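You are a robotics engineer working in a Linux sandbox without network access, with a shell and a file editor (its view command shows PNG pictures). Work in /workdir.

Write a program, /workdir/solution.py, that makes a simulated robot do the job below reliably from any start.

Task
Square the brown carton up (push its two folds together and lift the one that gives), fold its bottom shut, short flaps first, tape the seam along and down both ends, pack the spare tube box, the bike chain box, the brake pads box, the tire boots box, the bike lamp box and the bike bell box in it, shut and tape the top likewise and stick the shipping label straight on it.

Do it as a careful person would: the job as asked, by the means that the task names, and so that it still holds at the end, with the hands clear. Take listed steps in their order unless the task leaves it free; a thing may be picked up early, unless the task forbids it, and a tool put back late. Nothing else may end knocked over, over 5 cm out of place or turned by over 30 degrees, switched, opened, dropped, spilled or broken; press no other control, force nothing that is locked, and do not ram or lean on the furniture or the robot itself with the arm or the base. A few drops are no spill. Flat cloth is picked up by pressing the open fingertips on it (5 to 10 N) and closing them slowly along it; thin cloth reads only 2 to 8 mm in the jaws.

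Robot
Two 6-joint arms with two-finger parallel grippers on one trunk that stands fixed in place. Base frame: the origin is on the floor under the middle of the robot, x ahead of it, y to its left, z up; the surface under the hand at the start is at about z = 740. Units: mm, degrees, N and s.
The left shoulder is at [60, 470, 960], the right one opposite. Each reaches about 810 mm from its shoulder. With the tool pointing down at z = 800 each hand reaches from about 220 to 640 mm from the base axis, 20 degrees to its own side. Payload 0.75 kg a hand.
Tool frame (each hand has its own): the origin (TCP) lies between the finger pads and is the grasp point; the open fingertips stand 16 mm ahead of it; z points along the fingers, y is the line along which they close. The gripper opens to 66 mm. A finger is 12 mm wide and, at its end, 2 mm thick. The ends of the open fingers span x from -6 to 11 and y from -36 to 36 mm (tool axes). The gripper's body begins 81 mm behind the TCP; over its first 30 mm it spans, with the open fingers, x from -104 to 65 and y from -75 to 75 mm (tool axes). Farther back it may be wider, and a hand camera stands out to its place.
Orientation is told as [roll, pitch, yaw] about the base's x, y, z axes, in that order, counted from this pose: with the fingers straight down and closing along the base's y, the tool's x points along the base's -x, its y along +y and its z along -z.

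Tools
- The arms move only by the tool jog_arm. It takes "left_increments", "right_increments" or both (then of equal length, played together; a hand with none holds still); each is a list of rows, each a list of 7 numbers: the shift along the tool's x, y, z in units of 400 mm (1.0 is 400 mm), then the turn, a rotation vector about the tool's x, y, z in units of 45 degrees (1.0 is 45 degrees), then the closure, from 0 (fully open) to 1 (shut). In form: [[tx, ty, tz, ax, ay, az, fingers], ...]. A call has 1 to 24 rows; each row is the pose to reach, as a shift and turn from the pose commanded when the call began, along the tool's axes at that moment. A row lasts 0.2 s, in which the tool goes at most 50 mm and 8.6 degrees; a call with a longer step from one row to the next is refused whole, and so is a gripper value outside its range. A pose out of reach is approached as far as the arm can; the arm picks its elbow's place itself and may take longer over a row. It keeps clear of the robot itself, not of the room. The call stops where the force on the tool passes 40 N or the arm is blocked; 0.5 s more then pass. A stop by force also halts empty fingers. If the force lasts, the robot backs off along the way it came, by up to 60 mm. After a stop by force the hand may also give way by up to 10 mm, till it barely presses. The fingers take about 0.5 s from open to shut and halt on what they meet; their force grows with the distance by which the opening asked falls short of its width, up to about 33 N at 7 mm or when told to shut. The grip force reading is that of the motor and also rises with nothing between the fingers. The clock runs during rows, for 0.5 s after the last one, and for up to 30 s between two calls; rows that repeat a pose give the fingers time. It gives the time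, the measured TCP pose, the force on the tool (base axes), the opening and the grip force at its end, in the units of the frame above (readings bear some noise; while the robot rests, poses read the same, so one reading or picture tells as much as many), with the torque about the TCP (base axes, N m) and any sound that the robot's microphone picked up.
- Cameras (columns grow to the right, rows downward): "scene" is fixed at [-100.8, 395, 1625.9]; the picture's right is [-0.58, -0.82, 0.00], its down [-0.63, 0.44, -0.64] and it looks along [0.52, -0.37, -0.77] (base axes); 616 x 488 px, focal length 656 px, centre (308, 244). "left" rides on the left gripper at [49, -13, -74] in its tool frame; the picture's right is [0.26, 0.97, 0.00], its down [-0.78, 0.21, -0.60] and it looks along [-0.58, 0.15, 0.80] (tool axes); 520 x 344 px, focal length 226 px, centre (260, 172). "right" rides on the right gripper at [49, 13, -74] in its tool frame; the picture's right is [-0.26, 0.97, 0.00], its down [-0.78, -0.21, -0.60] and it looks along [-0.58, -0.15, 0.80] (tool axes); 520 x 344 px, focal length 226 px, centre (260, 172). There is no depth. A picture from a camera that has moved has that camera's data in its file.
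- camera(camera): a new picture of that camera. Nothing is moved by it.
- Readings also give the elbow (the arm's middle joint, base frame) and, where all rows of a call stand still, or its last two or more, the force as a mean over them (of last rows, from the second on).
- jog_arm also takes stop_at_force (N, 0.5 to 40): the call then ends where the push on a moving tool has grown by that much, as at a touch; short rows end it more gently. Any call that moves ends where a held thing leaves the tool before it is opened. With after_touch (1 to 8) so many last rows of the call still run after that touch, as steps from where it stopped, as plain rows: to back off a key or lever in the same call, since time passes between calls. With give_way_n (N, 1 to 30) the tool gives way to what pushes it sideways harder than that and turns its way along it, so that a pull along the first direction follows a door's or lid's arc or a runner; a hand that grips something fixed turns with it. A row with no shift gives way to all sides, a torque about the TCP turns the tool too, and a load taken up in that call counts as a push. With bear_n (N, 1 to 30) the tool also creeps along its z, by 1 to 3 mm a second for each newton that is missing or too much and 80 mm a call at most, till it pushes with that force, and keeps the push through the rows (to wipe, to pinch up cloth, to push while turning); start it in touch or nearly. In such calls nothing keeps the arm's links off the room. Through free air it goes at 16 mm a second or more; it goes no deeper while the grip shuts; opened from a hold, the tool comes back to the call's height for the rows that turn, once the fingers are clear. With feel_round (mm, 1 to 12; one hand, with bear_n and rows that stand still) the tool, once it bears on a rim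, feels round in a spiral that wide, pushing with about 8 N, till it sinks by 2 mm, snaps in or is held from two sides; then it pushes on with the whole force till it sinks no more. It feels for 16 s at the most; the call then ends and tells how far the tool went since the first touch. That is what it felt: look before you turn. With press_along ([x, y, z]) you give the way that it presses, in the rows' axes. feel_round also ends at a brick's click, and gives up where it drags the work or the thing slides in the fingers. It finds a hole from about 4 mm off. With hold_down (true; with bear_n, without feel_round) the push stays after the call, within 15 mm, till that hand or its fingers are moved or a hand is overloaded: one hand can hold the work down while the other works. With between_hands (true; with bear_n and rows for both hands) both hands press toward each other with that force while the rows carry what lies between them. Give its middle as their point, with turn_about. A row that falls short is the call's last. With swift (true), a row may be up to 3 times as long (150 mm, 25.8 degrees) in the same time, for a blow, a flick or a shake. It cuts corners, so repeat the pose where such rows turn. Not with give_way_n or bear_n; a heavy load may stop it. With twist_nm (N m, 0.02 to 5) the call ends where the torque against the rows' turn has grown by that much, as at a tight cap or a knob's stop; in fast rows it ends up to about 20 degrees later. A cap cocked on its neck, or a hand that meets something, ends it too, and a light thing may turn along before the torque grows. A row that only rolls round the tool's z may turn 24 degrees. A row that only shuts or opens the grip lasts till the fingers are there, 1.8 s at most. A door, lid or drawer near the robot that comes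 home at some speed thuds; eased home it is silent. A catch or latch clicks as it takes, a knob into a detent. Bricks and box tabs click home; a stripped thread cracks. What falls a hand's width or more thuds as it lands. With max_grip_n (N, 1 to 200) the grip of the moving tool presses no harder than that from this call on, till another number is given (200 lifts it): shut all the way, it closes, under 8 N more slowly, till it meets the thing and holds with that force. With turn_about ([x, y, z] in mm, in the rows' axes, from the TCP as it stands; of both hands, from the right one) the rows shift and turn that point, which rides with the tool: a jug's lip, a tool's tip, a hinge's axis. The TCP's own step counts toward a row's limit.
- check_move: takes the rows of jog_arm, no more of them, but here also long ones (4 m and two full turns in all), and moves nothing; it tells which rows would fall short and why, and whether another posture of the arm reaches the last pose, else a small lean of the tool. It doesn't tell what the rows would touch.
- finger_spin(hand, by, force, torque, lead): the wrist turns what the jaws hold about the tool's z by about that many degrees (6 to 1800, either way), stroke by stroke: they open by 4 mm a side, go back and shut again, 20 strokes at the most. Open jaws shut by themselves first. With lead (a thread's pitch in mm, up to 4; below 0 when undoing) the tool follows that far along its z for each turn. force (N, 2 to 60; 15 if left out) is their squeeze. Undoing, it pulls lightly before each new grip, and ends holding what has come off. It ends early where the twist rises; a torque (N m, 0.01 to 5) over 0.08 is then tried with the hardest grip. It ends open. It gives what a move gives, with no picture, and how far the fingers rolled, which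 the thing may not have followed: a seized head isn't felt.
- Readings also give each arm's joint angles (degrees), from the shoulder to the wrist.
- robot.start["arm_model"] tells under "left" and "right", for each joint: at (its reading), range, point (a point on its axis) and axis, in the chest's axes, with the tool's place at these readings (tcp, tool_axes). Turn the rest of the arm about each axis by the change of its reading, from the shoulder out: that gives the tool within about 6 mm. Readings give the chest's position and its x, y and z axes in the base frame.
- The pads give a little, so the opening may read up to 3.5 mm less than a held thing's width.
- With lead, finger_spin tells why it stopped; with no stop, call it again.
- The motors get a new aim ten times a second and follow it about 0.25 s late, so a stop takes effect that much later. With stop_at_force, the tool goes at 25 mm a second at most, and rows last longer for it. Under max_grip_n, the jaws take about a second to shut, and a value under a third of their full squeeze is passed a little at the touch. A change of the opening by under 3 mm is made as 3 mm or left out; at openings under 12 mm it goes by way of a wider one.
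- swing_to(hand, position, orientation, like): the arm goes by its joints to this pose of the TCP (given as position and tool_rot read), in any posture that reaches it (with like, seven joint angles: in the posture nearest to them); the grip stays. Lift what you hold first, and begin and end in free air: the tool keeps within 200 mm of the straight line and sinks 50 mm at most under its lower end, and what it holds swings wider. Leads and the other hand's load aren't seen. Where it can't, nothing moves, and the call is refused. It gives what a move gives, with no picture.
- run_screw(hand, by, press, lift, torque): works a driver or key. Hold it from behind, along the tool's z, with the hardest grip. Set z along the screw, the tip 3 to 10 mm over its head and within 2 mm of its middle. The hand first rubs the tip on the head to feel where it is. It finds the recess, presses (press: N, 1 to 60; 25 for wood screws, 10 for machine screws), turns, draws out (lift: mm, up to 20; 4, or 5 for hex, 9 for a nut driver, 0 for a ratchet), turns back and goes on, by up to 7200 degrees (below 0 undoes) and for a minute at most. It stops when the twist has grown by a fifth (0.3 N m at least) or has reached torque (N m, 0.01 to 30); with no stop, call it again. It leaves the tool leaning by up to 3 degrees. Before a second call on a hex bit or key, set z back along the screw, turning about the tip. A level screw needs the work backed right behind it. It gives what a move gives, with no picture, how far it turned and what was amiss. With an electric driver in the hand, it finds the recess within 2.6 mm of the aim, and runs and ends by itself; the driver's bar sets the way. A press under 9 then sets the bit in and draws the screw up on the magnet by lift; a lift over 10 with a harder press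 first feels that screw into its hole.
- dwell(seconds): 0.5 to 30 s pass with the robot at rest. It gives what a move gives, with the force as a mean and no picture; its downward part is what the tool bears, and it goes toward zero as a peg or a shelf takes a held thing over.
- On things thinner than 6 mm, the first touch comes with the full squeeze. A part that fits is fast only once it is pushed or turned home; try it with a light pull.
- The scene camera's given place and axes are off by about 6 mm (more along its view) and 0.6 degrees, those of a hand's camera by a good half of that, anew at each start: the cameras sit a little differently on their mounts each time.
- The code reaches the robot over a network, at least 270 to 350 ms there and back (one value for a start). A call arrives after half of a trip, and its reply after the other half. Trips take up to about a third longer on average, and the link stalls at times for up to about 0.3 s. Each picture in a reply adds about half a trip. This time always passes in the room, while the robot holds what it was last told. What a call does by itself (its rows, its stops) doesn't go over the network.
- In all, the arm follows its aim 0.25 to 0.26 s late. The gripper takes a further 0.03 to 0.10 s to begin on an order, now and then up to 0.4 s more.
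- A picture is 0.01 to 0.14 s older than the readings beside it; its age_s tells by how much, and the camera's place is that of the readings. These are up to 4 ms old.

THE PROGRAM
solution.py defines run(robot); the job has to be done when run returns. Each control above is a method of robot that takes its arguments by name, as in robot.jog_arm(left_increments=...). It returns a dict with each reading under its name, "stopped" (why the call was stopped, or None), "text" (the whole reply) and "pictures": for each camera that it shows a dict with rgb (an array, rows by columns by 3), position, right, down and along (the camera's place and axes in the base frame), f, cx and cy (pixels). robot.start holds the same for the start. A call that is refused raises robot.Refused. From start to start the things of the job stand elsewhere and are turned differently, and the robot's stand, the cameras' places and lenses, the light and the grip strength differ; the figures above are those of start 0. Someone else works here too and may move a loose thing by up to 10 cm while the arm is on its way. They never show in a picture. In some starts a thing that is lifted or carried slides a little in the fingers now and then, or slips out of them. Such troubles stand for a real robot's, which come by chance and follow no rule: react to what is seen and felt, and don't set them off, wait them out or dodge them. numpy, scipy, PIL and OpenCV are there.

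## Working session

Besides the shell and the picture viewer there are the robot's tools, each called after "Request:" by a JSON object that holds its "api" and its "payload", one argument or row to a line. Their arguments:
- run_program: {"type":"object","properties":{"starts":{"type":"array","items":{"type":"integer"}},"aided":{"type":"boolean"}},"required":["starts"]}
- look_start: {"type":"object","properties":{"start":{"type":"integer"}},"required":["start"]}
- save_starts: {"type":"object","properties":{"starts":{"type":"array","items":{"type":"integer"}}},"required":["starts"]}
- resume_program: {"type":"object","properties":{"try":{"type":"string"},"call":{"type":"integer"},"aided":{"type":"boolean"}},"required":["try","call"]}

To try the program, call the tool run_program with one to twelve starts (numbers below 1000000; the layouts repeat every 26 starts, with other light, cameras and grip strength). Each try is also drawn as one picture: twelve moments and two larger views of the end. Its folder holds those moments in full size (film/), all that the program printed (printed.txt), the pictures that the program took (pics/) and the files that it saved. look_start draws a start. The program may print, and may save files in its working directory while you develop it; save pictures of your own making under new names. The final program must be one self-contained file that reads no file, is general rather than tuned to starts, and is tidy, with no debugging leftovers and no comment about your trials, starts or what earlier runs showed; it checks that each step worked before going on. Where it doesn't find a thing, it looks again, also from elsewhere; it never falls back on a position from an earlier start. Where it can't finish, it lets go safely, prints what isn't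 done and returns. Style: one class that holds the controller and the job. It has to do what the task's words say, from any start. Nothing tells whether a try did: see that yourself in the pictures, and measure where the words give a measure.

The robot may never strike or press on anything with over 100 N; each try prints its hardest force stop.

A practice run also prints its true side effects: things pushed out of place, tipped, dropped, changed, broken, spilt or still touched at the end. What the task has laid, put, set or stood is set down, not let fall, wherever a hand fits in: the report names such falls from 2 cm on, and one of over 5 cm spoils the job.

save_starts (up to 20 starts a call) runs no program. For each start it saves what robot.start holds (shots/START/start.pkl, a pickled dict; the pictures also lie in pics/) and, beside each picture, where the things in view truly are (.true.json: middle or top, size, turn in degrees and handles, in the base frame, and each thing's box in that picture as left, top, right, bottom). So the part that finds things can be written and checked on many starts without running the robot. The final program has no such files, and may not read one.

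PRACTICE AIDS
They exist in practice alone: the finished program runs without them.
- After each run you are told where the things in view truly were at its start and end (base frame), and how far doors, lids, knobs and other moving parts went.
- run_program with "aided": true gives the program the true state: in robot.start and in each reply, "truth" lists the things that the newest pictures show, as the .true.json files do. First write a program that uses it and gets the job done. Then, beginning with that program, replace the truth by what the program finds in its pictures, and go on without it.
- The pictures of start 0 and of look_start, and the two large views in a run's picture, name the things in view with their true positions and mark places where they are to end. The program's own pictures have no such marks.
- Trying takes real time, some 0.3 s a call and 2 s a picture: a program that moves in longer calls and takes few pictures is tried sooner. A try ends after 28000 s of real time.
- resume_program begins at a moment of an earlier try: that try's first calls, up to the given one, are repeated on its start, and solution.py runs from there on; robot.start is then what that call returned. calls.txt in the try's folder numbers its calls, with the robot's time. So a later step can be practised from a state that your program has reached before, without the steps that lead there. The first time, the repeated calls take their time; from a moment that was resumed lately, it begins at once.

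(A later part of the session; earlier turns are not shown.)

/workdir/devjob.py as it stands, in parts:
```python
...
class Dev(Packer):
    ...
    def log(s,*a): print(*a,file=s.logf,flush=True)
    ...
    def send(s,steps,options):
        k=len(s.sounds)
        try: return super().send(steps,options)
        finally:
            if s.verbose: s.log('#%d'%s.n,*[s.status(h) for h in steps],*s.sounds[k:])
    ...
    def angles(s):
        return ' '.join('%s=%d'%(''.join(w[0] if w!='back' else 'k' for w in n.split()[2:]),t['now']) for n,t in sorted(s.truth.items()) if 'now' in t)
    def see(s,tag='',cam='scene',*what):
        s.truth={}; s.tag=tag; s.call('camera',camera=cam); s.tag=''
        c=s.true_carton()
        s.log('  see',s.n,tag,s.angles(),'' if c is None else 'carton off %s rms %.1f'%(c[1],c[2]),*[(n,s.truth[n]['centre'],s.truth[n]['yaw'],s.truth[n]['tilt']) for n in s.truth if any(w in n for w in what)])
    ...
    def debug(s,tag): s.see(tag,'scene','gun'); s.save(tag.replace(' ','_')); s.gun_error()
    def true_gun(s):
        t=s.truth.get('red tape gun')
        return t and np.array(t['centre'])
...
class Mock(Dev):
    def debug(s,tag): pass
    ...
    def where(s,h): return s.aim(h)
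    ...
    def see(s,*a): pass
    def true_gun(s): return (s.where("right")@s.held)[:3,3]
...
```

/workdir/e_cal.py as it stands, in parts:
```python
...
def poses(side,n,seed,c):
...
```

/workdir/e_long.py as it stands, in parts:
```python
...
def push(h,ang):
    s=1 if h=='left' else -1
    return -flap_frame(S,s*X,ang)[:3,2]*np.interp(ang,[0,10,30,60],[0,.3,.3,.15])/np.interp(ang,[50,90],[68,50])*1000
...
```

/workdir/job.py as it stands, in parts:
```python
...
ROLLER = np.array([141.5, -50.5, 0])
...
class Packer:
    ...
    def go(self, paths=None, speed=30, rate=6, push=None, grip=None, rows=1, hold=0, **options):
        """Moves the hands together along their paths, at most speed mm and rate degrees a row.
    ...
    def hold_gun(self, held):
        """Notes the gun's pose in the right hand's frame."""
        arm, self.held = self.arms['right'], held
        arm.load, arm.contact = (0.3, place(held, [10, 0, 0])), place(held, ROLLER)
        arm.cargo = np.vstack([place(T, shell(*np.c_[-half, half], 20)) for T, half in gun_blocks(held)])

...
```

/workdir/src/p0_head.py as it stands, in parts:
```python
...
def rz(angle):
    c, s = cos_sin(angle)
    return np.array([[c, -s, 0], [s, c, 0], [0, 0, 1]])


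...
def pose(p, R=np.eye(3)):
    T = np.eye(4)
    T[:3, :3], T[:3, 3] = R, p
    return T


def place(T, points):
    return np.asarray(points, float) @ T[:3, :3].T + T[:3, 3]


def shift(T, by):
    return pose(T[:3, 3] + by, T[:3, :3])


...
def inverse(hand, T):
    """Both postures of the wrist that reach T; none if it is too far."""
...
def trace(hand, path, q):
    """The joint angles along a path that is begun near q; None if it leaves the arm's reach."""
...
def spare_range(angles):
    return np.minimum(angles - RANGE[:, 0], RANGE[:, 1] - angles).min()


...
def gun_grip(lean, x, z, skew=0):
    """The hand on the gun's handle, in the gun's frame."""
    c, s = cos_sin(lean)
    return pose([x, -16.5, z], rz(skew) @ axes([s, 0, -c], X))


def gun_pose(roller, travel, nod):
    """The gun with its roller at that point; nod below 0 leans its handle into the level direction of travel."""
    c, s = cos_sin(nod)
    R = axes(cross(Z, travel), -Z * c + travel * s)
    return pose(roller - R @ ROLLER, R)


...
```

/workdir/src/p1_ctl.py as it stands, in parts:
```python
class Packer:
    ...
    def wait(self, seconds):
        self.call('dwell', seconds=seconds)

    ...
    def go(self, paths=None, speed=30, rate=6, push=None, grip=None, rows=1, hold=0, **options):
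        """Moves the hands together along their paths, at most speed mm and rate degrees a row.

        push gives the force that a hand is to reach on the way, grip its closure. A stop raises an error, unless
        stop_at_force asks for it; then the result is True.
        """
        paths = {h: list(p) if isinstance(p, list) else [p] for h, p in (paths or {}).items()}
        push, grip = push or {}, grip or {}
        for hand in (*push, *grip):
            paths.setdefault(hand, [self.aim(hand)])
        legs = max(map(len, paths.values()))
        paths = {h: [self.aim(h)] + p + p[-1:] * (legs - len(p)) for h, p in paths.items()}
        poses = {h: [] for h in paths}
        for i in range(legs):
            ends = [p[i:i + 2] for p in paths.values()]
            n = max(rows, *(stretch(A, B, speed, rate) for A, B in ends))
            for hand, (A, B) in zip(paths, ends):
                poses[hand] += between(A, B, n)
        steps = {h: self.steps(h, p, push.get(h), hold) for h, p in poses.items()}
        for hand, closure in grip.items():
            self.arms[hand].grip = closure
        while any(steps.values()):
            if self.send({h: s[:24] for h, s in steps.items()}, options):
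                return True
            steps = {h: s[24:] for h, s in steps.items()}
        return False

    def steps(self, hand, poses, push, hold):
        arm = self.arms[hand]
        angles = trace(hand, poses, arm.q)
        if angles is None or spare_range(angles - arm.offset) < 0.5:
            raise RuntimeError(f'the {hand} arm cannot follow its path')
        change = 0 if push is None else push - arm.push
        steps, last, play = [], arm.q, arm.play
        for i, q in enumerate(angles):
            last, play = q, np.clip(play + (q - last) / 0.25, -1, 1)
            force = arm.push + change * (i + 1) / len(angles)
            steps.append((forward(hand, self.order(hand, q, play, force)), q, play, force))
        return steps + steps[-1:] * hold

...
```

```bash
cd /workdir && cat devjob.py x.py last.sh mock.py build.sh
```

```text
import pickle, os, sys, time, traceback
import job
from job import *
np.set_printoptions(precision=1, suppress=True, linewidth=200)
OFFS={21:{'left':[-1.15,-0.16,-0.11,2.59,1.3,3.33],'right':[-1.53,-0.29,0.52,3.99,-0.42,-3.84]},
      22:{'left':[-0.62,0.06,-0.26,-1.25,2.87,-0.75],'right':[-0.26,-0.12,-0.01,-0.72,1.18,2.84]},
      23:{'left':[-0.28,-0.19,0.19,-0.29,0.67,-1.9],'right':[-0.75,0.1,0.14,3.22,-0.68,5.45]}}
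I4=np.eye(4)
def W21():
    W={'board':[block(I4,[740,20,850],[70,340,230])],'feeder':[block(I4,[505,-500,778],[140,120,76])],'gun':gun_blocks(pose([439,-351,769],rz(10)))}
    for n,(x,y) in zip(BOXES,((535,345),(525,240),(410,350),(405,245),(305,345),(305,240))):
        W[n]=[block(I4,[x,y,740+BOXES[n][2]/2],BOXES[n])]
    return W
SKIP=('robot','reading','logf','truth','n','verbose')
class Dev(Packer):
    def __init__(s,robot,state=None):
        s.logf=open('log.txt','a'); s.n=0; s.truth={}; s.verbose=1
        if 'left_position' not in robot.start: robot.start=robot.dwell(seconds=.5); s.n=1
        super().__init__(robot); s.note(robot.start)
        if state:
            st=pickle.load(open('/workdir/runs/'+state+'.pkl','rb')); s.n+=st.pop('calls'); s.__dict__.update(st); s.log('resumed',state)
    def known(s,st=21):
        for h in HANDS: s.arms[h].offset=np.array(OFFS[st][h]); s.arms[h].q=s.joints(h)+s.arms[h].offset
        s.things.update(W21()); s.flat=pose([405,35,740]); s.gun=s.gun_home=pose([439,-351,769],rz(10))
    def log(s,*a): print(*a,file=s.logf,flush=True)
    def save(s,name):
        pickle.dump(dict({k:v for k,v in s.__dict__.items() if k not in SKIP},calls=s.n),open(name+'.pkl','wb')); s.log('SAVED',name,'call',s.n)
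    def note(s,r):
        for t in r.get('truth',[]): s.truth[t['name']]=t
    def call(s,name,**k):
        s.n+=1
        try: r=super().call(name,**k)
        except s.robot.Refused as e: s.log('  refused',name,e); raise
        s.note(r)
        if name=='camera':
            cam=k['camera']; pickle.dump(dict(pic=r['pictures'][cam],r={k:v for k,v in s.reading.items() if k not in('pictures','truth')},truth=r.get('truth'),cam=cam,tag=getattr(s,'tag','')),open('shot_%03d_%s.pkl'%(s.n,cam),'wb'))
        return r
    def status(s,h):
        A,C=s.where(h),s.aim(h); f=lambda v:' '.join('%d'%round(x) for x in v)
        return '%s[%s]e[%s]F[%s]'%(h[0],f(place(A,TIP)),f(A[:3,3]-C[:3,3]),f(s.reading[h+'_wrist_force']))+('g%.0f'%s.gap(h) if 1<s.gap(h)<64 else '')
    def send(s,steps,options):
        k=len(s.sounds)
        try: return super().send(steps,options)
        finally:
            if s.verbose: s.log('#%d'%s.n,*[s.status(h) for h in steps],*s.sounds[k:])
    def plan(s,hand,ways,blocks,gap=0,bare=25,**k):
        p=super().plan(hand,ways,blocks,gap,bare,**k); A=trace(hand,dense(p.path),p.q)
        named={n:[b for b in B if any(b is c for c in blocks)] for n,B in s.things.items()}
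        worst=min([(round(s.room(hand,q,B,gap,bare)),n,i) for n,B in named.items() if B for i,q in enumerate(A)]+[(99,)])
        s.log('  plan',hand[0],p.key,'%.0f ease %.0f'%(p.score,ease(A)),*worst,p.q.astype(int)); return p
    def angles(s):
        return ' '.join('%s=%d'%(''.join(w[0] if w!='back' else 'k' for w in n.split()[2:]),t['now']) for n,t in sorted(s.truth.items()) if 'now' in t)
    def see(s,tag='',cam='scene',*what):
        s.truth={}; s.tag=tag; s.call('camera',camera=cam); s.tag=''
        c=s.true_carton()
        s.log('  see',s.n,tag,s.angles(),'' if c is None else 'carton off %s rms %.1f'%(c[1],c[2]),*[(n,s.truth[n]['centre'],s.truth[n]['yaw'],s.truth[n]['tilt']) for n in s.truth if any(w in n for w in what)])
    def true_carton(s,S=None):
        S=s.carton if S is None else S
        P=np.array([t['pivot'] if 'flap' in n else t['centre'] for n,t in s.truth.items() if n.startswith('brown carton') and 'inside' not in n])
        if S is None or len(P)<3: return None
        M=np.array([o*(81.5 if o[0] else 116.5)+Z*z for o in (X,-X,Y,-Y) for z in ((0,-50.5,-101) if o[0] else (-3.5,-50.5,-97.5))]); c=place(S,-50.5*Z)
        f=lambda x:turn(shift(S,[x[0],x[1],x[3]]),rz(x[2]),c+[x[0],x[1],0])
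        def res(x):
            D=P[:,None]-place(f(x),M); return D[np.arange(len(P)),norm(D,axis=2).argmin(1)].ravel()
        r=min((least_squares(res,[0,0,a,0]) for a in (0,-25,25)),key=lambda r:r.cost); return f(r.x),r.x,np.sqrt(np.mean(r.fun**2))
    def find_carton(s):
        s.see('find')
        if s.true_carton() is None: s.park(); s.see('find')
        T,x,_=s.true_carton(); s.set_carton(shift(T,-x[3]*Z),s.short,s.long)
    def debug(s,tag): s.see(tag,'scene','gun'); s.save(tag.replace(' ','_')); s.gun_error()
    def true_gun(s):
        t=s.truth.get('red tape gun')
        return t and np.array(t['centre'])
    def gun_error(s):
        if s.true_gun() is not None and s.held is not None:
            G=s.where('right')@s.held; s.log('   gun centre off (gun axes)',G[:3,:3].T@(s.true_gun()-G[:3,3]))
    def look_at_gun(s): s.debug('gun')
class Mock(Dev):
    def debug(s,tag): pass
    def __init__(s):
        class R: Refused=KeyError; start=pickle.load(open('/workdir/shots/21/start.pkl','rb'))
        s.logf=sys.stdout; s.n=0; s.sounds=[]; s.truth={}; s.verbose=0; Packer.__init__(s,R); s.known()
    def call(s,name,**k): s.n+=1; return {'stopped':None}
    def where(s,h): return s.aim(h)
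    def gap(s,h): return 66*(1-s.arms[h].grip)
    def see(s,*a): pass
    def true_gun(s): return (s.where("right")@s.held)[:3,3]
    def save(s,n): s.log('--',n,s.n)
    def find_carton(s): pass
from devjob import *
def run(robot):
    d=Dev(robot,'047_start21/far'); s=d; d.verbose=0
    d.see('','scene','gun'); G=s.where('right')@s.held; e=G[:3,:3].T@(d.true_gun()-G[:3,3]); d.log(e); d.hold_gun(d.held@pose(e))
    top=shift(d.carton,1.5*Z); along=top[:3,1]; end=130
    hand=lambda y,z,nod: gun_pose(place(top,[0,y,z]),along,nod)@inv(s.held)
    def roll(marks,forward,down,speed=5):
        s.go({'right':[hand(*m) for m in marks]},speed,3,push={'right':forward*along-down*Z})
        d.log('      ',marks[-1],forward,'roller at',place(inv(top)@s.where('right')@s.held,ROLLER),d.arms['right'].q.astype(int),d.sounds)
    roll([(-end-10,-40,-5)],0,0)
    for nod,F in ((33,3),(41,3),(46,3)):
        roll([(-end-4,-70,nod)],0,0); roll([(-end,-70,nod)],0,0,2); roll([(-end,-70,nod)],F,0); roll([(-end,-35,nod)],F,-1)
        d.debug('n%d_F%d'%(nod,F))
        if any('rip' in x for x in d.sounds): break
        roll([(-end-4,-35,nod)],0,0)
#!/bin/bash
# usage: last.sh [cols scale] : log + montage of the pictures of the newest run
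R=$(ls -d runs/*_* | sort | tail -1); echo $R; cat $R/log.txt | grep -v '^  shot' | cut -c1-${W:-260}; grep -A9 Traceback $R/printed.txt | tail -n 6
python3 - "$R" "${1:-4}" "${2:-0.85}" "${3:-}" <<'P'
import sys,glob,pickle,cv2,numpy as np
R,cols,sc=sys.argv[1],int(sys.argv[2]),float(sys.argv[3]); ims=[]
for f in sorted(glob.glob(R+'/shot_*.pkl')):
    S=pickle.load(open(f,'rb')); im=S['pic']['rgb'][:,:,::-1].copy()
    if S['cam']!='scene': im=im[::-1,::-1].copy()
    elif sys.argv[4]:
        x0,y0,x1,y1=map(int,sys.argv[4].split(',')); im=im[y0:y1,x0:x1]; im=cv2.resize(im,(520,int(520*im.shape[0]/im.shape[1])),interpolation=cv2.INTER_CUBIC)
    else: im=cv2.resize(im,(520,412),interpolation=cv2.INTER_AREA)
    im=cv2.resize(im,None,fx=sc,fy=sc,interpolation=cv2.INTER_CUBIC if sc>1 else cv2.INTER_AREA)
    cv2.putText(im,f.split('_')[-2]+' '+S['tag'],(3,14),0,0.5,(0,255,255),1); ims.append(im)
if ims:
    H=max(i.shape[0] for i in ims);W=max(i.shape[1] for i in ims)
    ims=[cv2.copyMakeBorder(i,0,H-i.shape[0],0,W-i.shape[1],0) for i in ims]
    while len(ims)%cols: ims.append(np.zeros_like(ims[0]))
    cv2.imwrite('v/a.png',np.vstack([np.hstack(ims[i:i+cols]) for i in range(0,len(ims),cols)]))
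P
import x,devjob
class M(devjob.Mock):
    def __init__(s,robot,state=None):
        super().__init__()
        if state: st=devjob.pickle.load(open('/workdir/runs/'+state+'.pkl','rb')); st.pop('calls'); s.__dict__.update(st)
    def known(s,st=21):
        if 'board' not in s.things: super().known(st)
x.Dev=M; x.run(None)
#!/bin/bash
cd /workdir; cat src/p0_head.py src/p1_ctl.py src/p2_see.py src/p3_job.py > job.py; python3 -m pyflakes job.py 2>/dev/null; python3 -c "import job"
```

```bash
cd /workdir && ./last.sh 3 1.0 && ls runs | tail -5 && ls runs/049_start21 runs/049_start21/film
```

```text
runs/049_start21
resumed 047_start21/far
  see 134  kbf=90 kw=91 fbf=90 lbf=100 ltf=0 lw=88 carton off [-0.2  0.3 -0.   0.8] rms 0.6 ('red tape gun', [540.0, -182.0, 1017.0], -28.0, 91)
[  8.4   1.8 -16.7]
       (-140, -40, -5) 0 roller at [  -2.4 -138.2  -42.4] [ 26   9  82  17  50 -35] []
       (-134, -70, 33) 0 roller at [  -1.4 -135.5  -70.6] [  5  40  54  50  79 -41] []
       (-130, -70, 33) 0 roller at [  -1.6 -131.7  -74.7] [  6  39  55  50  78 -41] []
       (-130, -70, 33) 3 roller at [  -0.3 -131.1  -76.7] [  6  39  55  50  78 -41] []
       (-130, -35, 33) 3 roller at [  -1.4 -129.9  -41.5] [  6  39  49  50  82 -36] []
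  see 141 n33_F3 kbf=90 kw=91 fbf=90 lbf=100 ltf=0 lw=88 carton off [-0.2  0.3 -0.   0.8] rms 0.6 ('red tape gun', [594.0, -243.0, 972.0], 141.0, 91)
SAVED n33_F3 call 141
   gun centre off (gun axes) [ 0.3 -0.4 -0.6]
       (-134, -35, 33) 0 roller at [  -2.2 -132.7  -34.9] [  5  39  47  49  83 -36] []
       (-134, -70, 41) 0 roller at [  -0.1 -134.1  -69.9] [  3  49  43  55  85 -37] []
       (-130, -70, 41) 0 roller at [  -1.2 -131.6  -74.8] [  3  48  45  55  84 -38] []
       (-130, -70, 41) 3 roller at [  -0.2 -130.2  -77.1] [  3  48  45  55  84 -38] []
       (-130, -35, 41) 3 roller at [  -0.3 -129.3  -39.3] [  3  47  39  55  88 -32] []
  see 147 n41_F3 kbf=90 kw=91 fbf=90 lbf=100 ltf=0 lw=88 carton off [-0.2  0.3 -0.   0.8] rms 0.6 ('red tape gun', [603.0, -249.0, 958.0], 141.0, 91)
SAVED n41_F3 call 147
   gun centre off (gun axes) [-0.5 -1.  -0.3]
       (-134, -35, 41) 0 roller at [  -1.3 -131.5  -34.2] [  3  49  36  55  89 -31] []
       (-134, -70, 46) 0 roller at [  -1.1 -135.2  -69.2] [  2  55  35  58  89 -33] []
       (-130, -70, 46) 0 roller at [  -1.  -133.4  -72.7] [  2  54  38  58  88 -34] []
       (-130, -70, 46) 3 roller at [  -0.9 -130.1  -76.6] [  2  54  38  58  88 -34] []
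       (-130, -35, 46) 3 roller at [  -0.7 -130.3  -38.6] [  2  54  31  58  92 -28] []
  see 153 n46_F3 kbf=90 kw=91 fbf=90 lbf=100 ltf=0 lw=88 carton off [-0.2  0.3 -0.   0.8] rms 0.6 ('red tape gun', [607.0, -252.0, 947.0], 141.0, 91)
SAVED n46_F3 call 153
   gun centre off (gun axes) [ 1.4 -1.2 -0.6]
       (-134, -35, 46) 0 roller at [  -0.5 -132.4  -33.8] [  2  56  27  58  93 -27] []
045_start21
046_start21
047_start21
048_start21
049_start21
runs/049_start21:
calls.txt
film
film.png
log.txt
n33_F3.pkl
n41_F3.pkl
n46_F3.pkl
pics
printed.txt
shot_134_scene.pkl
shot_141_scene.pkl
shot_147_scene.pkl
shot_153_scene.pkl
solution.py

runs/049_start21/film:
00_317s.png
01_317s.png
02_317s.png
03_318s.png
04_318s.png
05_332s.png
06_332s.png
07_341s.png
08_341s.png
09_350s.png
10_350s.png
11_351s.png
```

View /workdir/start0/pics/000_scene.png

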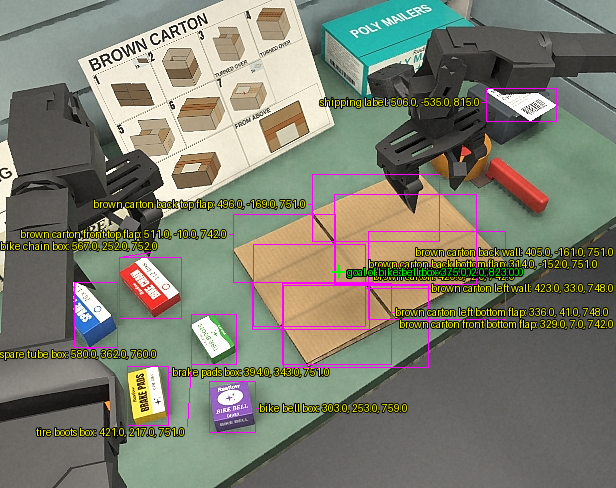

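View /workdir/v/a.png

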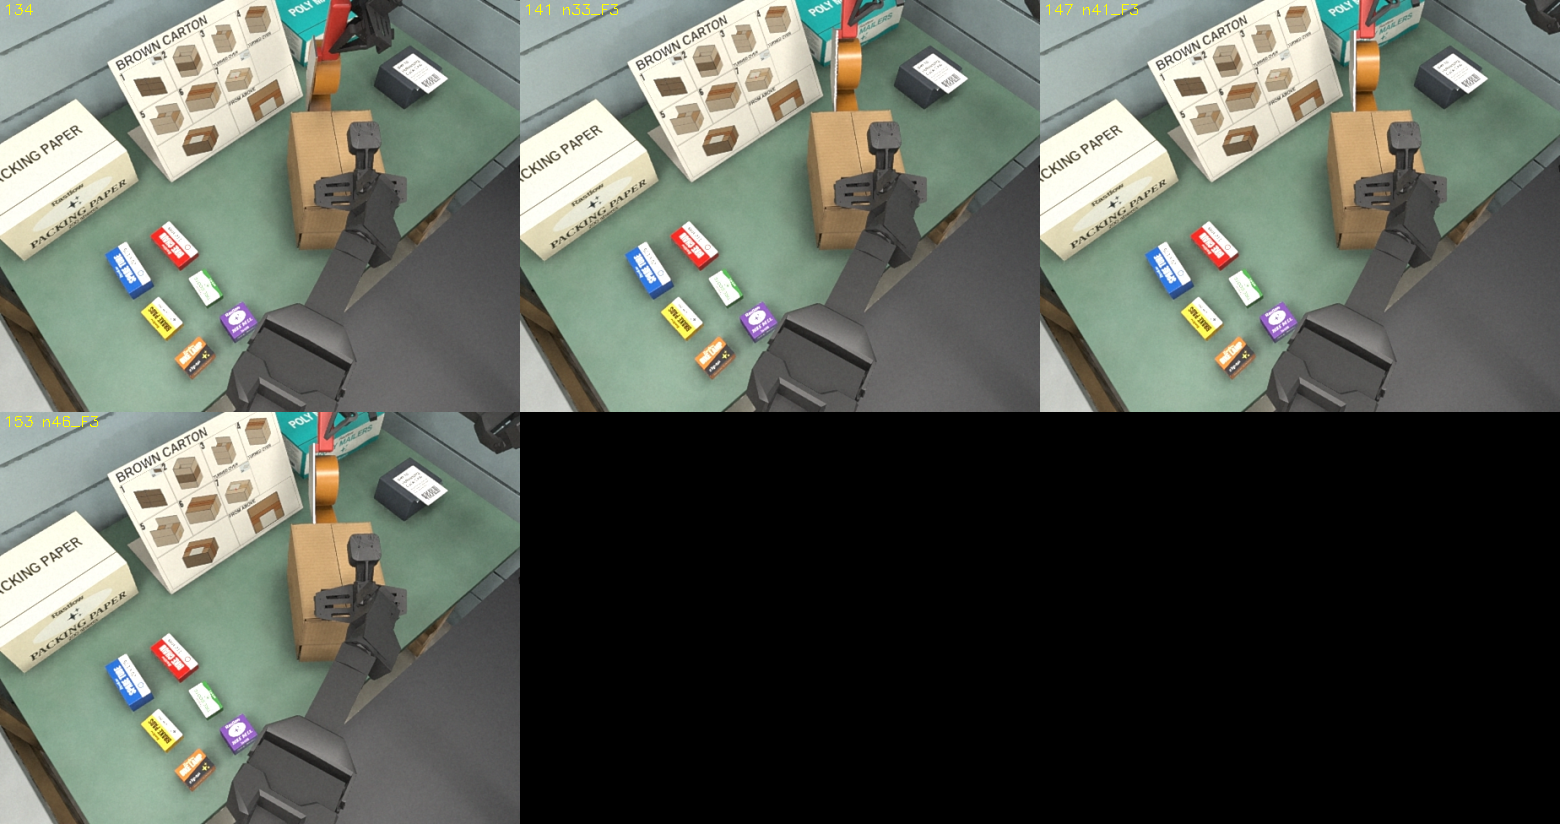

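View /workdir/runs/049_start21/film.png

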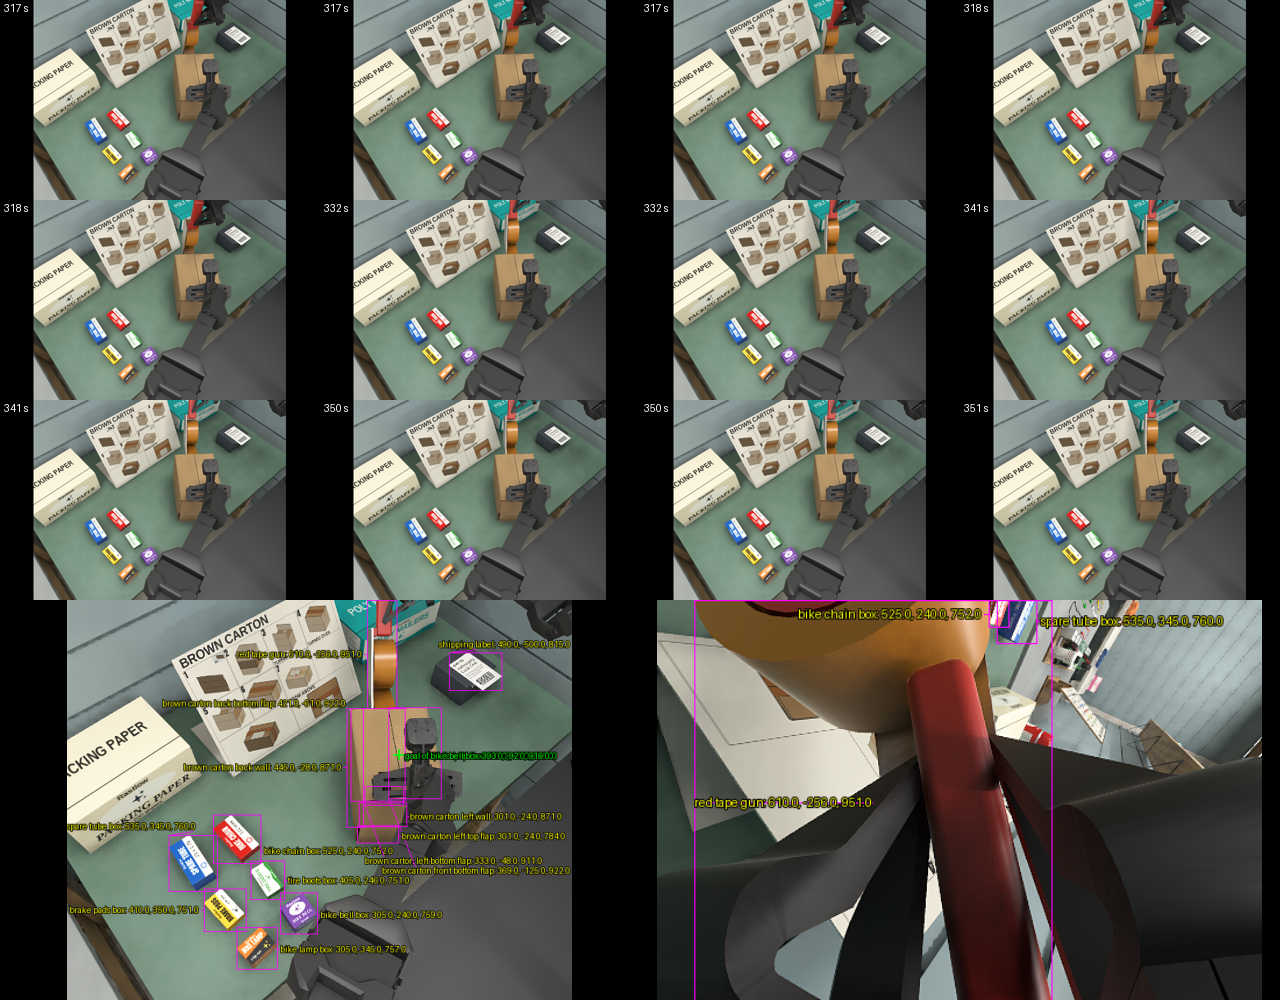

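```bash
cd /workdir && cat > x.py <<'E'
from devjob import *
def run(robot):
    d=Dev(robot,'047_start21/far'); s=d; d.verbose=0
    d.see('','scene','gun'); G=s.where('right')@s.held; e=G[:3,:3].T@(d.true_gun()-G[:3,3]); d.log(e); d.hold_gun(d.held@pose(e))
    top=shift(d.carton,1.5*Z); along=top[:3,1]; end=130
    hand=lambda y,z,nod: gun_pose(place(top,[0,y,z]),along,nod)@inv(s.held)
    def roll(marks,forward,down,speed=5):
        s.go({'right':[hand(*m) for m in marks]},speed,3,push={'right':forward*along-down*Z})
        d.log('      ',marks[-1],forward,down,'roller at',place(inv(top)@s.where('right')@s.held,ROLLER),d.arms['right'].q.astype(int),d.reading.get('right_wrist_force'),d.sounds)
    roll([(-end-10,-40,-5)],0,0); roll([(-end-10,40,-5)],0,0)
    for nod,F in ((-65,4),(-57,4),(-50,4),(-44,4),(-38,4)):
        try:
            roll([(-100,25,nod)],0,0); roll([(-100,12,nod)],0,0,2); roll([(-100,12,nod)],0,F); roll([(-70,12,nod)],1,F)
        except RuntimeError as e: d.log(e); continue
        d.debug('n%d_F%d'%(nod,F))
        if any('rip' in x for x in d.sounds): break
        roll([(-70,25,nod)],0,0)
E
python3 mock.py
```

```text
[0. 0. 0.]
       (-140, -40, -5) 0 0 roller at [   0. -140.  -40.] [ 27  13  79  17  49 -34] [-0.9, -0.9, -0.1] []
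       (-140, 40, -5) 0 0 roller at [  -0. -140.   40.] [ 27  14  61  14  65 -29] [-0.9, -0.9, -0.1] []
       (-100, 25, -65) 0 0 roller at [   0. -100.   25.] [ 75  14  96 -79  63  32] [-0.9, -0.9, -0.1] []
       (-100, 12, -65) 0 0 roller at [   0. -100.   12.] [ 75  15  98 -80  63  35] [-0.9, -0.9, -0.1] []
       (-100, 12, -65) 0 4 roller at [   0. -100.   12.] [ 75  15  98 -80  63  35] [-0.9, -0.9, -0.1] []
       (-70, 12, -65) 1 4 roller at [  0. -70.  12.] [ 78  17  95 -78  66  34] [-0.9, -0.9, -0.1] []
       (-70, 25, -65) 0 0 roller at [ -0. -70.  25.] [ 78  16  93 -77  67  32] [-0.9, -0.9, -0.1] []
       (-100, 25, -57) 0 0 roller at [   0. -100.   25.] [ 71  10  94 -70  58  27] [-0.9, -0.9, -0.1] []
       (-100, 12, -57) 0 0 roller at [   0. -100.   12.] [ 71  11  96 -72  58  29] [-0.9, -0.9, -0.1] []
       (-100, 12, -57) 0 4 roller at [   0. -100.   12.] [ 71  11  96 -72  58  29] [-0.9, -0.9, -0.1] []
       (-70, 12, -57) 1 4 roller at [ -0. -70.  12.] [ 75  13  93 -71  61  30] [-0.9, -0.9, -0.1] []
       (-70, 25, -57) 0 0 roller at [  0. -70.  25.] [ 75  12  92 -69  62  27] [-0.9, -0.9, -0.1] []
       (-100, 25, -50) 0 0 roller at [   0. -100.   25.] [ 67   7  92 -61  55  21] [-0.9, -0.9, -0.1] []
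       (-100, 12, -50) 0 0 roller at [   0. -100.   12.] [ 67   8  94 -63  54  23] [-0.9, -0.9, -0.1] []
       (-100, 12, -50) 0 4 roller at [   0. -100.   12.] [ 67   8  94 -63  54  23] [-0.9, -0.9, -0.1] []
       (-70, 12, -50) 1 4 roller at [ -0. -70.  12.] [ 71  10  92 -63  58  25] [-0.9, -0.9, -0.1] []
       (-70, 25, -50) 0 0 roller at [ -0. -70.  25.] [ 71   9  90 -62  59  22] [-0.9, -0.9, -0.1] []
       (-100, 25, -44) 0 0 roller at [   0. -100.   25.] [ 63   6  90 -53  52  15] [-0.9, -0.9, -0.1] []
       (-100, 12, -44) 0 0 roller at [  -0. -100.   12.] [ 63   6  92 -54  51  17] [-0.9, -0.9, -0.1] []
       (-100, 12, -44) 0 4 roller at [  -0. -100.   12.] [ 63   6  92 -54  51  17] [-0.9, -0.9, -0.1] []
       (-70, 12, -44) 1 4 roller at [  0. -70.  12.] [ 68   7  90 -55  55  20] [-0.9, -0.9, -0.1] []
       (-70, 25, -44) 0 0 roller at [  0. -70.  25.] [ 68   7  88 -54  56  18] [-0.9, -0.9, -0.1] []
       (-100, 25, -38) 0 0 roller at [   0. -100.   25.] [ 59   5  87 -43  51   8] [-0.9, -0.9, -0.1] []
       (-100, 12, -38) 0 0 roller at [   0. -100.   12.] [ 59   5  90 -44  49  10] [-0.9, -0.9, -0.1] []
       (-100, 12, -38) 0 4 roller at [   0. -100.   12.] [ 59   5  90 -44  49  10] [-0.9, -0.9, -0.1] []
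       (-70, 12, -38) 1 4 roller at [  0. -70.  12.] [ 63   6  88 -46  52  14] [-0.9, -0.9, -0.1] []
       (-70, 25, -38) 0 0 roller at [  0. -70.  25.] [ 63   5  86 -45  54  12] [-0.9, -0.9, -0.1] []
```

```bash
cd /workdir && cat > x.py <<'E'
from devjob import *
def run(robot):
    d=Dev(robot,'047_start21/far'); s=d; d.verbose=0
    d.see('','scene','gun'); G=s.where('right')@s.held; e=G[:3,:3].T@(d.true_gun()-G[:3,3]); d.log(e); d.hold_gun(d.held@pose(e))
    top=shift(d.carton,1.5*Z); along=top[:3,1]; end=130
    hand=lambda y,z,nod: gun_pose(place(top,[0,y,z]),along,nod)@inv(s.held)
    def roll(marks,forward,down,speed=5):
        s.go({'right':[hand(*m) for m in marks]},speed,3,push={'right':forward*along-down*Z})
        d.log('      ',marks[-1],forward,down,'roller at',place(inv(top)@s.where('right')@s.held,ROLLER),d.arms['right'].q.astype(int),d.reading.get('right_wrist_force'),d.sounds)
    roll([(-end-10,-40,-5)],0,0)
    for nod,F,z0,z1 in ((20,9,-70,-35),(45,9,-70,-35),(51,6,-90,-60)):
        try:
            roll([(-end-4,z0,nod)],0,0); roll([(-end,z0,nod)],0,0,2); roll([(-end,z0,nod)],F,0); d.wait(2); roll([(-end,z1,nod)],F,-1)
        except RuntimeError as e: d.log(e); continue
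        d.debug('n%d_F%d'%(nod,F))
        if any('rip' in x for x in d.sounds): break
        roll([(-end-4,z1,nod)],0,0)
E
python3 mock.py | cut -c1-100
```

```text
[0. 0. 0.]
       (-140, -40, -5) 0 0 roller at [   0. -140.  -40.] [ 27  13  79  17  49 -34] [-0.9, -0.9, -0.1
       (-134, -70, 20) 0 0 roller at [  -0. -134.  -70.] [ 12  30  64  42  66 -43] [-0.9, -0.9, -0.1
       (-130, -70, 20) 0 0 roller at [  -0. -130.  -70.] [ 13  29  65  42  66 -43] [-0.9, -0.9, -0.1
       (-130, -70, 20) 9 0 roller at [  -0. -130.  -70.] [ 13  29  65  42  66 -43] [-0.9, -0.9, -0.1
       (-130, -35, 20) 9 -1 roller at [  -0. -130.  -35.] [ 13  29  59  40  71 -38] [-0.9, -0.9, -0.
       (-134, -35, 20) 0 0 roller at [   0. -134.  -35.] [ 12  30  58  40  71 -38] [-0.9, -0.9, -0.1
       (-134, -70, 45) 0 0 roller at [  -0. -134.  -70.] [  3  57  32  57  88 -32] [-0.9, -0.9, -0.1
       (-130, -70, 45) 0 0 roller at [  -0. -130.  -70.] [  4  56  35  57  87 -33] [-0.9, -0.9, -0.1
       (-130, -70, 45) 9 0 roller at [  -0. -130.  -70.] [  4  56  35  57  87 -33] [-0.9, -0.9, -0.1
       (-130, -35, 45) 9 -1 roller at [  -0. -130.  -35.] [  4  56  27  57  91 -27] [-0.9, -0.9, -0.
       (-134, -35, 45) 0 0 roller at [   0. -134.  -35.] [  3  59  22  57  93 -25] [-0.9, -0.9, -0.1
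       (-134, -90, 51) 0 0 roller at [   0. -134.  -90.] [  2  69  18  61  92 -27] [-0.9, -0.9, -0.1
       (-130, -90, 51) 0 0 roller at [   0. -130.  -90.] [  2  66  24  61  91 -29] [-0.9, -0.9, -0.1
       (-130, -90, 51) 6 0 roller at [   0. -130.  -90.] [  2  66  24  61  91 -29] [-0.9, -0.9, -0.1
the right arm cannot follow its path
```

```bash
cd /workdir && sed -i 's/,(51,6,-90,-60))/,(51,6,-90,-78))/' x.py && cat solution.py
```

```text
import sys; sys.path.insert(0,'/workdir')
import warnings; warnings.simplefilter("ignore")
from x import run
```

Request:
{"api": "resume_program", "payload": {
  "try": "runs/047_start21",
  "call": 133,
  "aided": true
}}

```text
start 21: the program ran to its end; ended at 332 s after 8 calls; force stops 0; side effects: bs carton back bottom is still touched; bs carton front bottom is still touched; bs gun is still touched; picture: runs/050_start21/film.png
truly, at the start (base frame, mm): brown carton middle [405.0, 35.0, 742.0], turned -90.0 degrees; spare tube box middle [535.0, 345.0, 760.0], turned -4.0 degrees; brown carton inside top [360.0, 35.0, 823.0], turned -90.0 degrees; bike chain box middle [525.0, 240.0, 752.0], turned 3.0 degrees; brake pads box middle [410.0, 350.0, 751.0], turned 5.0 degrees; tire boots box middle [405.0, 245.0, 751.0], turned -6.0 degrees; bike lamp box middle [305.0, 345.0, 757.0], turned -86.0 degrees; bike bell box middle [305.0, 240.0, 759.0], turned -95.0 degrees; shipping label middle [490.0, -500.0, 815.0], turned -90.0 degrees; brown carton back bottom flap middle [314.0, -125.0, 751.0], turned to 0.0 degrees (shut 90.0, open 0.0); brown carton back wall middle [405.0, -125.0, 751.0], turned to 178.0 degrees (shut 90.0, open 0.0); brown carton front bottom flap middle [314.0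, 35.0, 742.0], turned to 0.0 degrees (shut 90.0, open 0.0); brown carton left bottom flap middle [318.0, 70.0, 748.0], turned to 0.0 degrees (shut 90.0, open 0.0); brown carton back top flap middle [496.0, -125.0, 751.0], turned to 0.0 degrees (shut 90.0, open 0.0); brown carton left wall middle [405.0, 70.0, 748.0], turned to 2.0 degrees (shut 90.0, open 0.0); brown carton front top flap middle [496.0, 35.0, 742.0], turned to 0.0 degrees (shut 90.0, open 0.0)
truly, at the end (base frame, mm): brown carton middle [345.0, -158.0, 871.0], turned -36.0 degrees; spare tube box middle [535.0, 345.0, 760.0], turned -4.0 degrees; brown carton inside top [393.0, -92.0, 916.0], turned -36.0 degrees; bike chain box middle [525.0, 240.0, 752.0], turned 3.0 degrees; brake pads box middle [410.0, 350.0, 751.0], turned 5.0 degrees; tire boots box middle [405.0, 246.0, 751.0], turned -5.0 degrees; bike lamp box middle [305.0, 345.0, 757.0], turned -86.0 degrees; bike bell box middle [305.0, 240.0, 759.0], turned -95.0 degrees; shipping label middle [490.0, -500.0, 815.0], turned -90.0 degrees; brown carton left bottom flap middle [333.0, -48.0, 911.0], turned to 100.1 degrees (shut 90.0, open 0.0); brown carton left wall middle [301.0, -24.0, 871.0], turned to 88.5 degrees (shut 90.0, open 0.0); red tape gun middle [571.0, -217.0, 996.0], turned 139.0 degrees; brown carton front bottom flap middle [369.0, -125.0, 922.0], turned to 90.6 degrees (shut 90.0, open 0.0); brown carton back bottom flap middle [421.0, -61.0, 922.0], turned to 90.6 degrees (shut 90.0, open 0.0); brown carton back wall middle [445.0, -28.0, 871.0], turned to 91.5 degrees (shut 90.0, open 0.0); brown carton left top flap middle [301.0, -24.0, 784.0], turned to -0.0 degrees (shut 90.0, open 0.0)
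truly, parts that move: brown carton back bottom flap turns from 90 (shut) to 0 (open) degrees: 0 at the start, 0 to 90.6 on the way, 90.6 at the end; brown carton back wall turns from 90 (shut) to 0 (open) degrees: 178 at the start, 91.5 to 178 on the way, 91.5 at the end; brown carton front bottom flap turns from 90 (shut) to 0 (open) degrees: 0 at the start, 0 to 90.6 on the way, 90.6 at the end; brown carton left bottom flap turns from 90 (shut) to 0 (open) degrees: 0 at the start, 0 to 100.1 on the way, 100.1 at the end; brown carton back top flap turns from 90 (shut) to 0 (open) degrees: 0 at the start, 0 to 0 on the way, 0 at the end; brown carton left wall turns from 90 (shut) to 0 (open) degrees: 2 at the start, 2 to 88.5 on the way, 88.5 at the end; brown carton front top flap turns from 90 (shut) to 0 (open) degrees: 0 at the start, 0 to 0 on the way, 0 at the end; brown carton left top flap turns from 90 (shut) to 0 (open) degrees: -0 at the start, -0 to -0 on the way, -0 at the end
```

```bash
cd /workdir && ./last.sh 3 1.0 280,20,520,300
```

```text
runs/050_start21
resumed 047_start21/far
  see 134  kbf=90 kw=91 fbf=90 lbf=100 ltf=0 lw=88 carton off [-0.2  0.3 -0.   0.8] rms 0.6 ('red tape gun', [540.0, -182.0, 1017.0], -28.0, 91)
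[  8.4   1.8 -16.7]
       (-140, -40, -5) 0 0 roller at [  -2.4 -138.2  -42.4] [ 26   9  82  17  50 -35] [13.0, 6.1, -3.1] []
       (-134, -70, 20) 0 0 roller at [  -2.1 -134.1  -69.9] [ 11  27  67  42  67 -44] [-14.8, -2.5, -7.1] []
       (-130, -70, 20) 0 0 roller at [  -1.7 -133.3  -74.8] [ 11  26  68  42  67 -44] [19.6, 4.3, -3.6] []
       (-130, -70, 20) 9 0 roller at [   3.7 -115.8  -74.7] [ 11  26  68  42  67 -44] [22.9, 1.3, -2.3] []
       (-130, -35, 20) 9 -1 roller at [   2.8 -115.8  -38.3] [ 11  26  62  41  71 -40] [6.4, -3.2, -10.0] ['rip']
  see 141 n20_F9 kbf=90 kw=91 fbf=90 lbf=100 ltf=0 lw=88 carton off [-0.2  0.3 -0.   0.8] rms 0.6 ('red tape gun', [571.0, -217.0, 996.0], 139.0, 91)
SAVED n20_F9 call 141
   gun centre off (gun axes) [2.6 4.6 0.1]
```

```bash
cd /workdir
python3 - <<'E'
import re
p=open('src/p1_ctl.py').read()
old=p[p.index("        steps = {h: self.steps(h, p, push.get(h), hold) for h, p in poses.items()}"):p.index("        change = 0 if push is None")]
new='''        return self.follow({h: trace(h, p, self.arms[h].q) for h, p in poses.items()}, push, grip, hold, options)

    def bend(self, hand, q, rate=1.5):
        """Goes slowly and straight in the joints to q."""
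        start = self.arms[hand].q
        n = math.ceil(np.abs((q - start) * [1, 1, 1, 0.5, 0.5, 0.5]).max() / rate + 1e-6)
        self.follow({hand: np.linspace(start, q, n + 1)[1:]}, {}, {}, 1, {})

    def follow(self, angles, push, grip, hold, options):
        steps = {h: self.steps(h, a, push.get(h), hold) for h, a in angles.items()}
        for hand, closure in grip.items():
            self.arms[hand].grip = closure
        while any(steps.values()):
            if self.send({h: s[:24] for h, s in steps.items()}, options):
                return True
            steps = {h: s[24:] for h, s in steps.items()}
        return False

    def steps(self, hand, angles, push, hold):
        arm = self.arms[hand]
        if angles is None or spare_range(angles - arm.offset) < 0.5:
            raise RuntimeError(f'the {hand} arm cannot follow its path')
'''
open('src/p1_ctl.py','w').write(p.replace(old,new))
E
cat > s_gun.py <<'E'
from devjob import *
for x,yaw in ((439,10),(455,-15),(455,20),(530,0),(600,-15),(600,20),(600,5)):
    g=pose([x,-345,769],rz(yaw))
    for lean in (40,):
        T=g@gun_grip(lean,-40,-4)
        print(x,yaw,[q.astype(int) for q in inverse('right',T)])
E
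./build.sh; python3 s_gun.py; cat s_tape.py
```

```text
439 10 [array([  20,   23,  145, -166,   29,   -3]), array([ 20,  23, 145,  13, -29, 176])]
455 -15 [array([  33,   25,  136, -109,   30,  -26]), array([ 33,  25, 136,  70, -30, 153])]
455 20 [array([ 12,  24, 142, 168,  26,   4]), array([  12,   24,  142,  -11,  -26, -175])]
530 0 [array([  19,   29,  126, -138,   19,  -24]), array([ 19,  29, 126,  41, -19, 155])]
600 -15 [array([ 22,  37, 107, -86,  22, -64]), array([ 22,  37, 107,  93, -22, 115])]
600 20 [array([  7,  36, 110, 125,   9,  44]), array([   7,   36,  110,  -54,   -9, -135])]
600 5 [array([  14,   35,  111, -139,    8,  -33]), array([ 14,  35, 111,  40,  -8, 146])]
from job import *
np.set_printoptions(precision=0,suppress=True,linewidth=200)
def track(n0):
    return [(-150,-35,n0),(-130,-35,n0),(-130,0,n0),(-118,12,min(n0,30)),(-60,12,0),(0,12,-20),(60,12,-38),(118,12,-50),(130,0,-50),(130,-80,-50),(135,-80,-22),(160,-60,-22)]
def score(S,H,n0):
    path=dense([gun_pose(place(S,[0,y,z]),S[:3,1],n)@H for y,z,n in track(n0)])
    best=(-99,None)
    for q in inverse('right',path[0]):
        A=trace('right',path,q)
        if A is not None and ease(A)>best[0]: best=(ease(A),A)
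    return best
if __name__=='__main__':
  for n0 in (35,50,65):
    H=gun_grip(45,-40,-4)
    print('n0',n0)
    for c in ((390,-20),(400,-80),(450,-80),(400,-130),(450,-130)):
        print(c,' '.join('%d:%d/%d'%(yaw,score(pose([*c,923],rz(yaw)),H,n0)[0],score(pose([*c,850],rz(yaw)),H,n0)[0]) for yaw in (20,30,40,50,60,70,80)))
```

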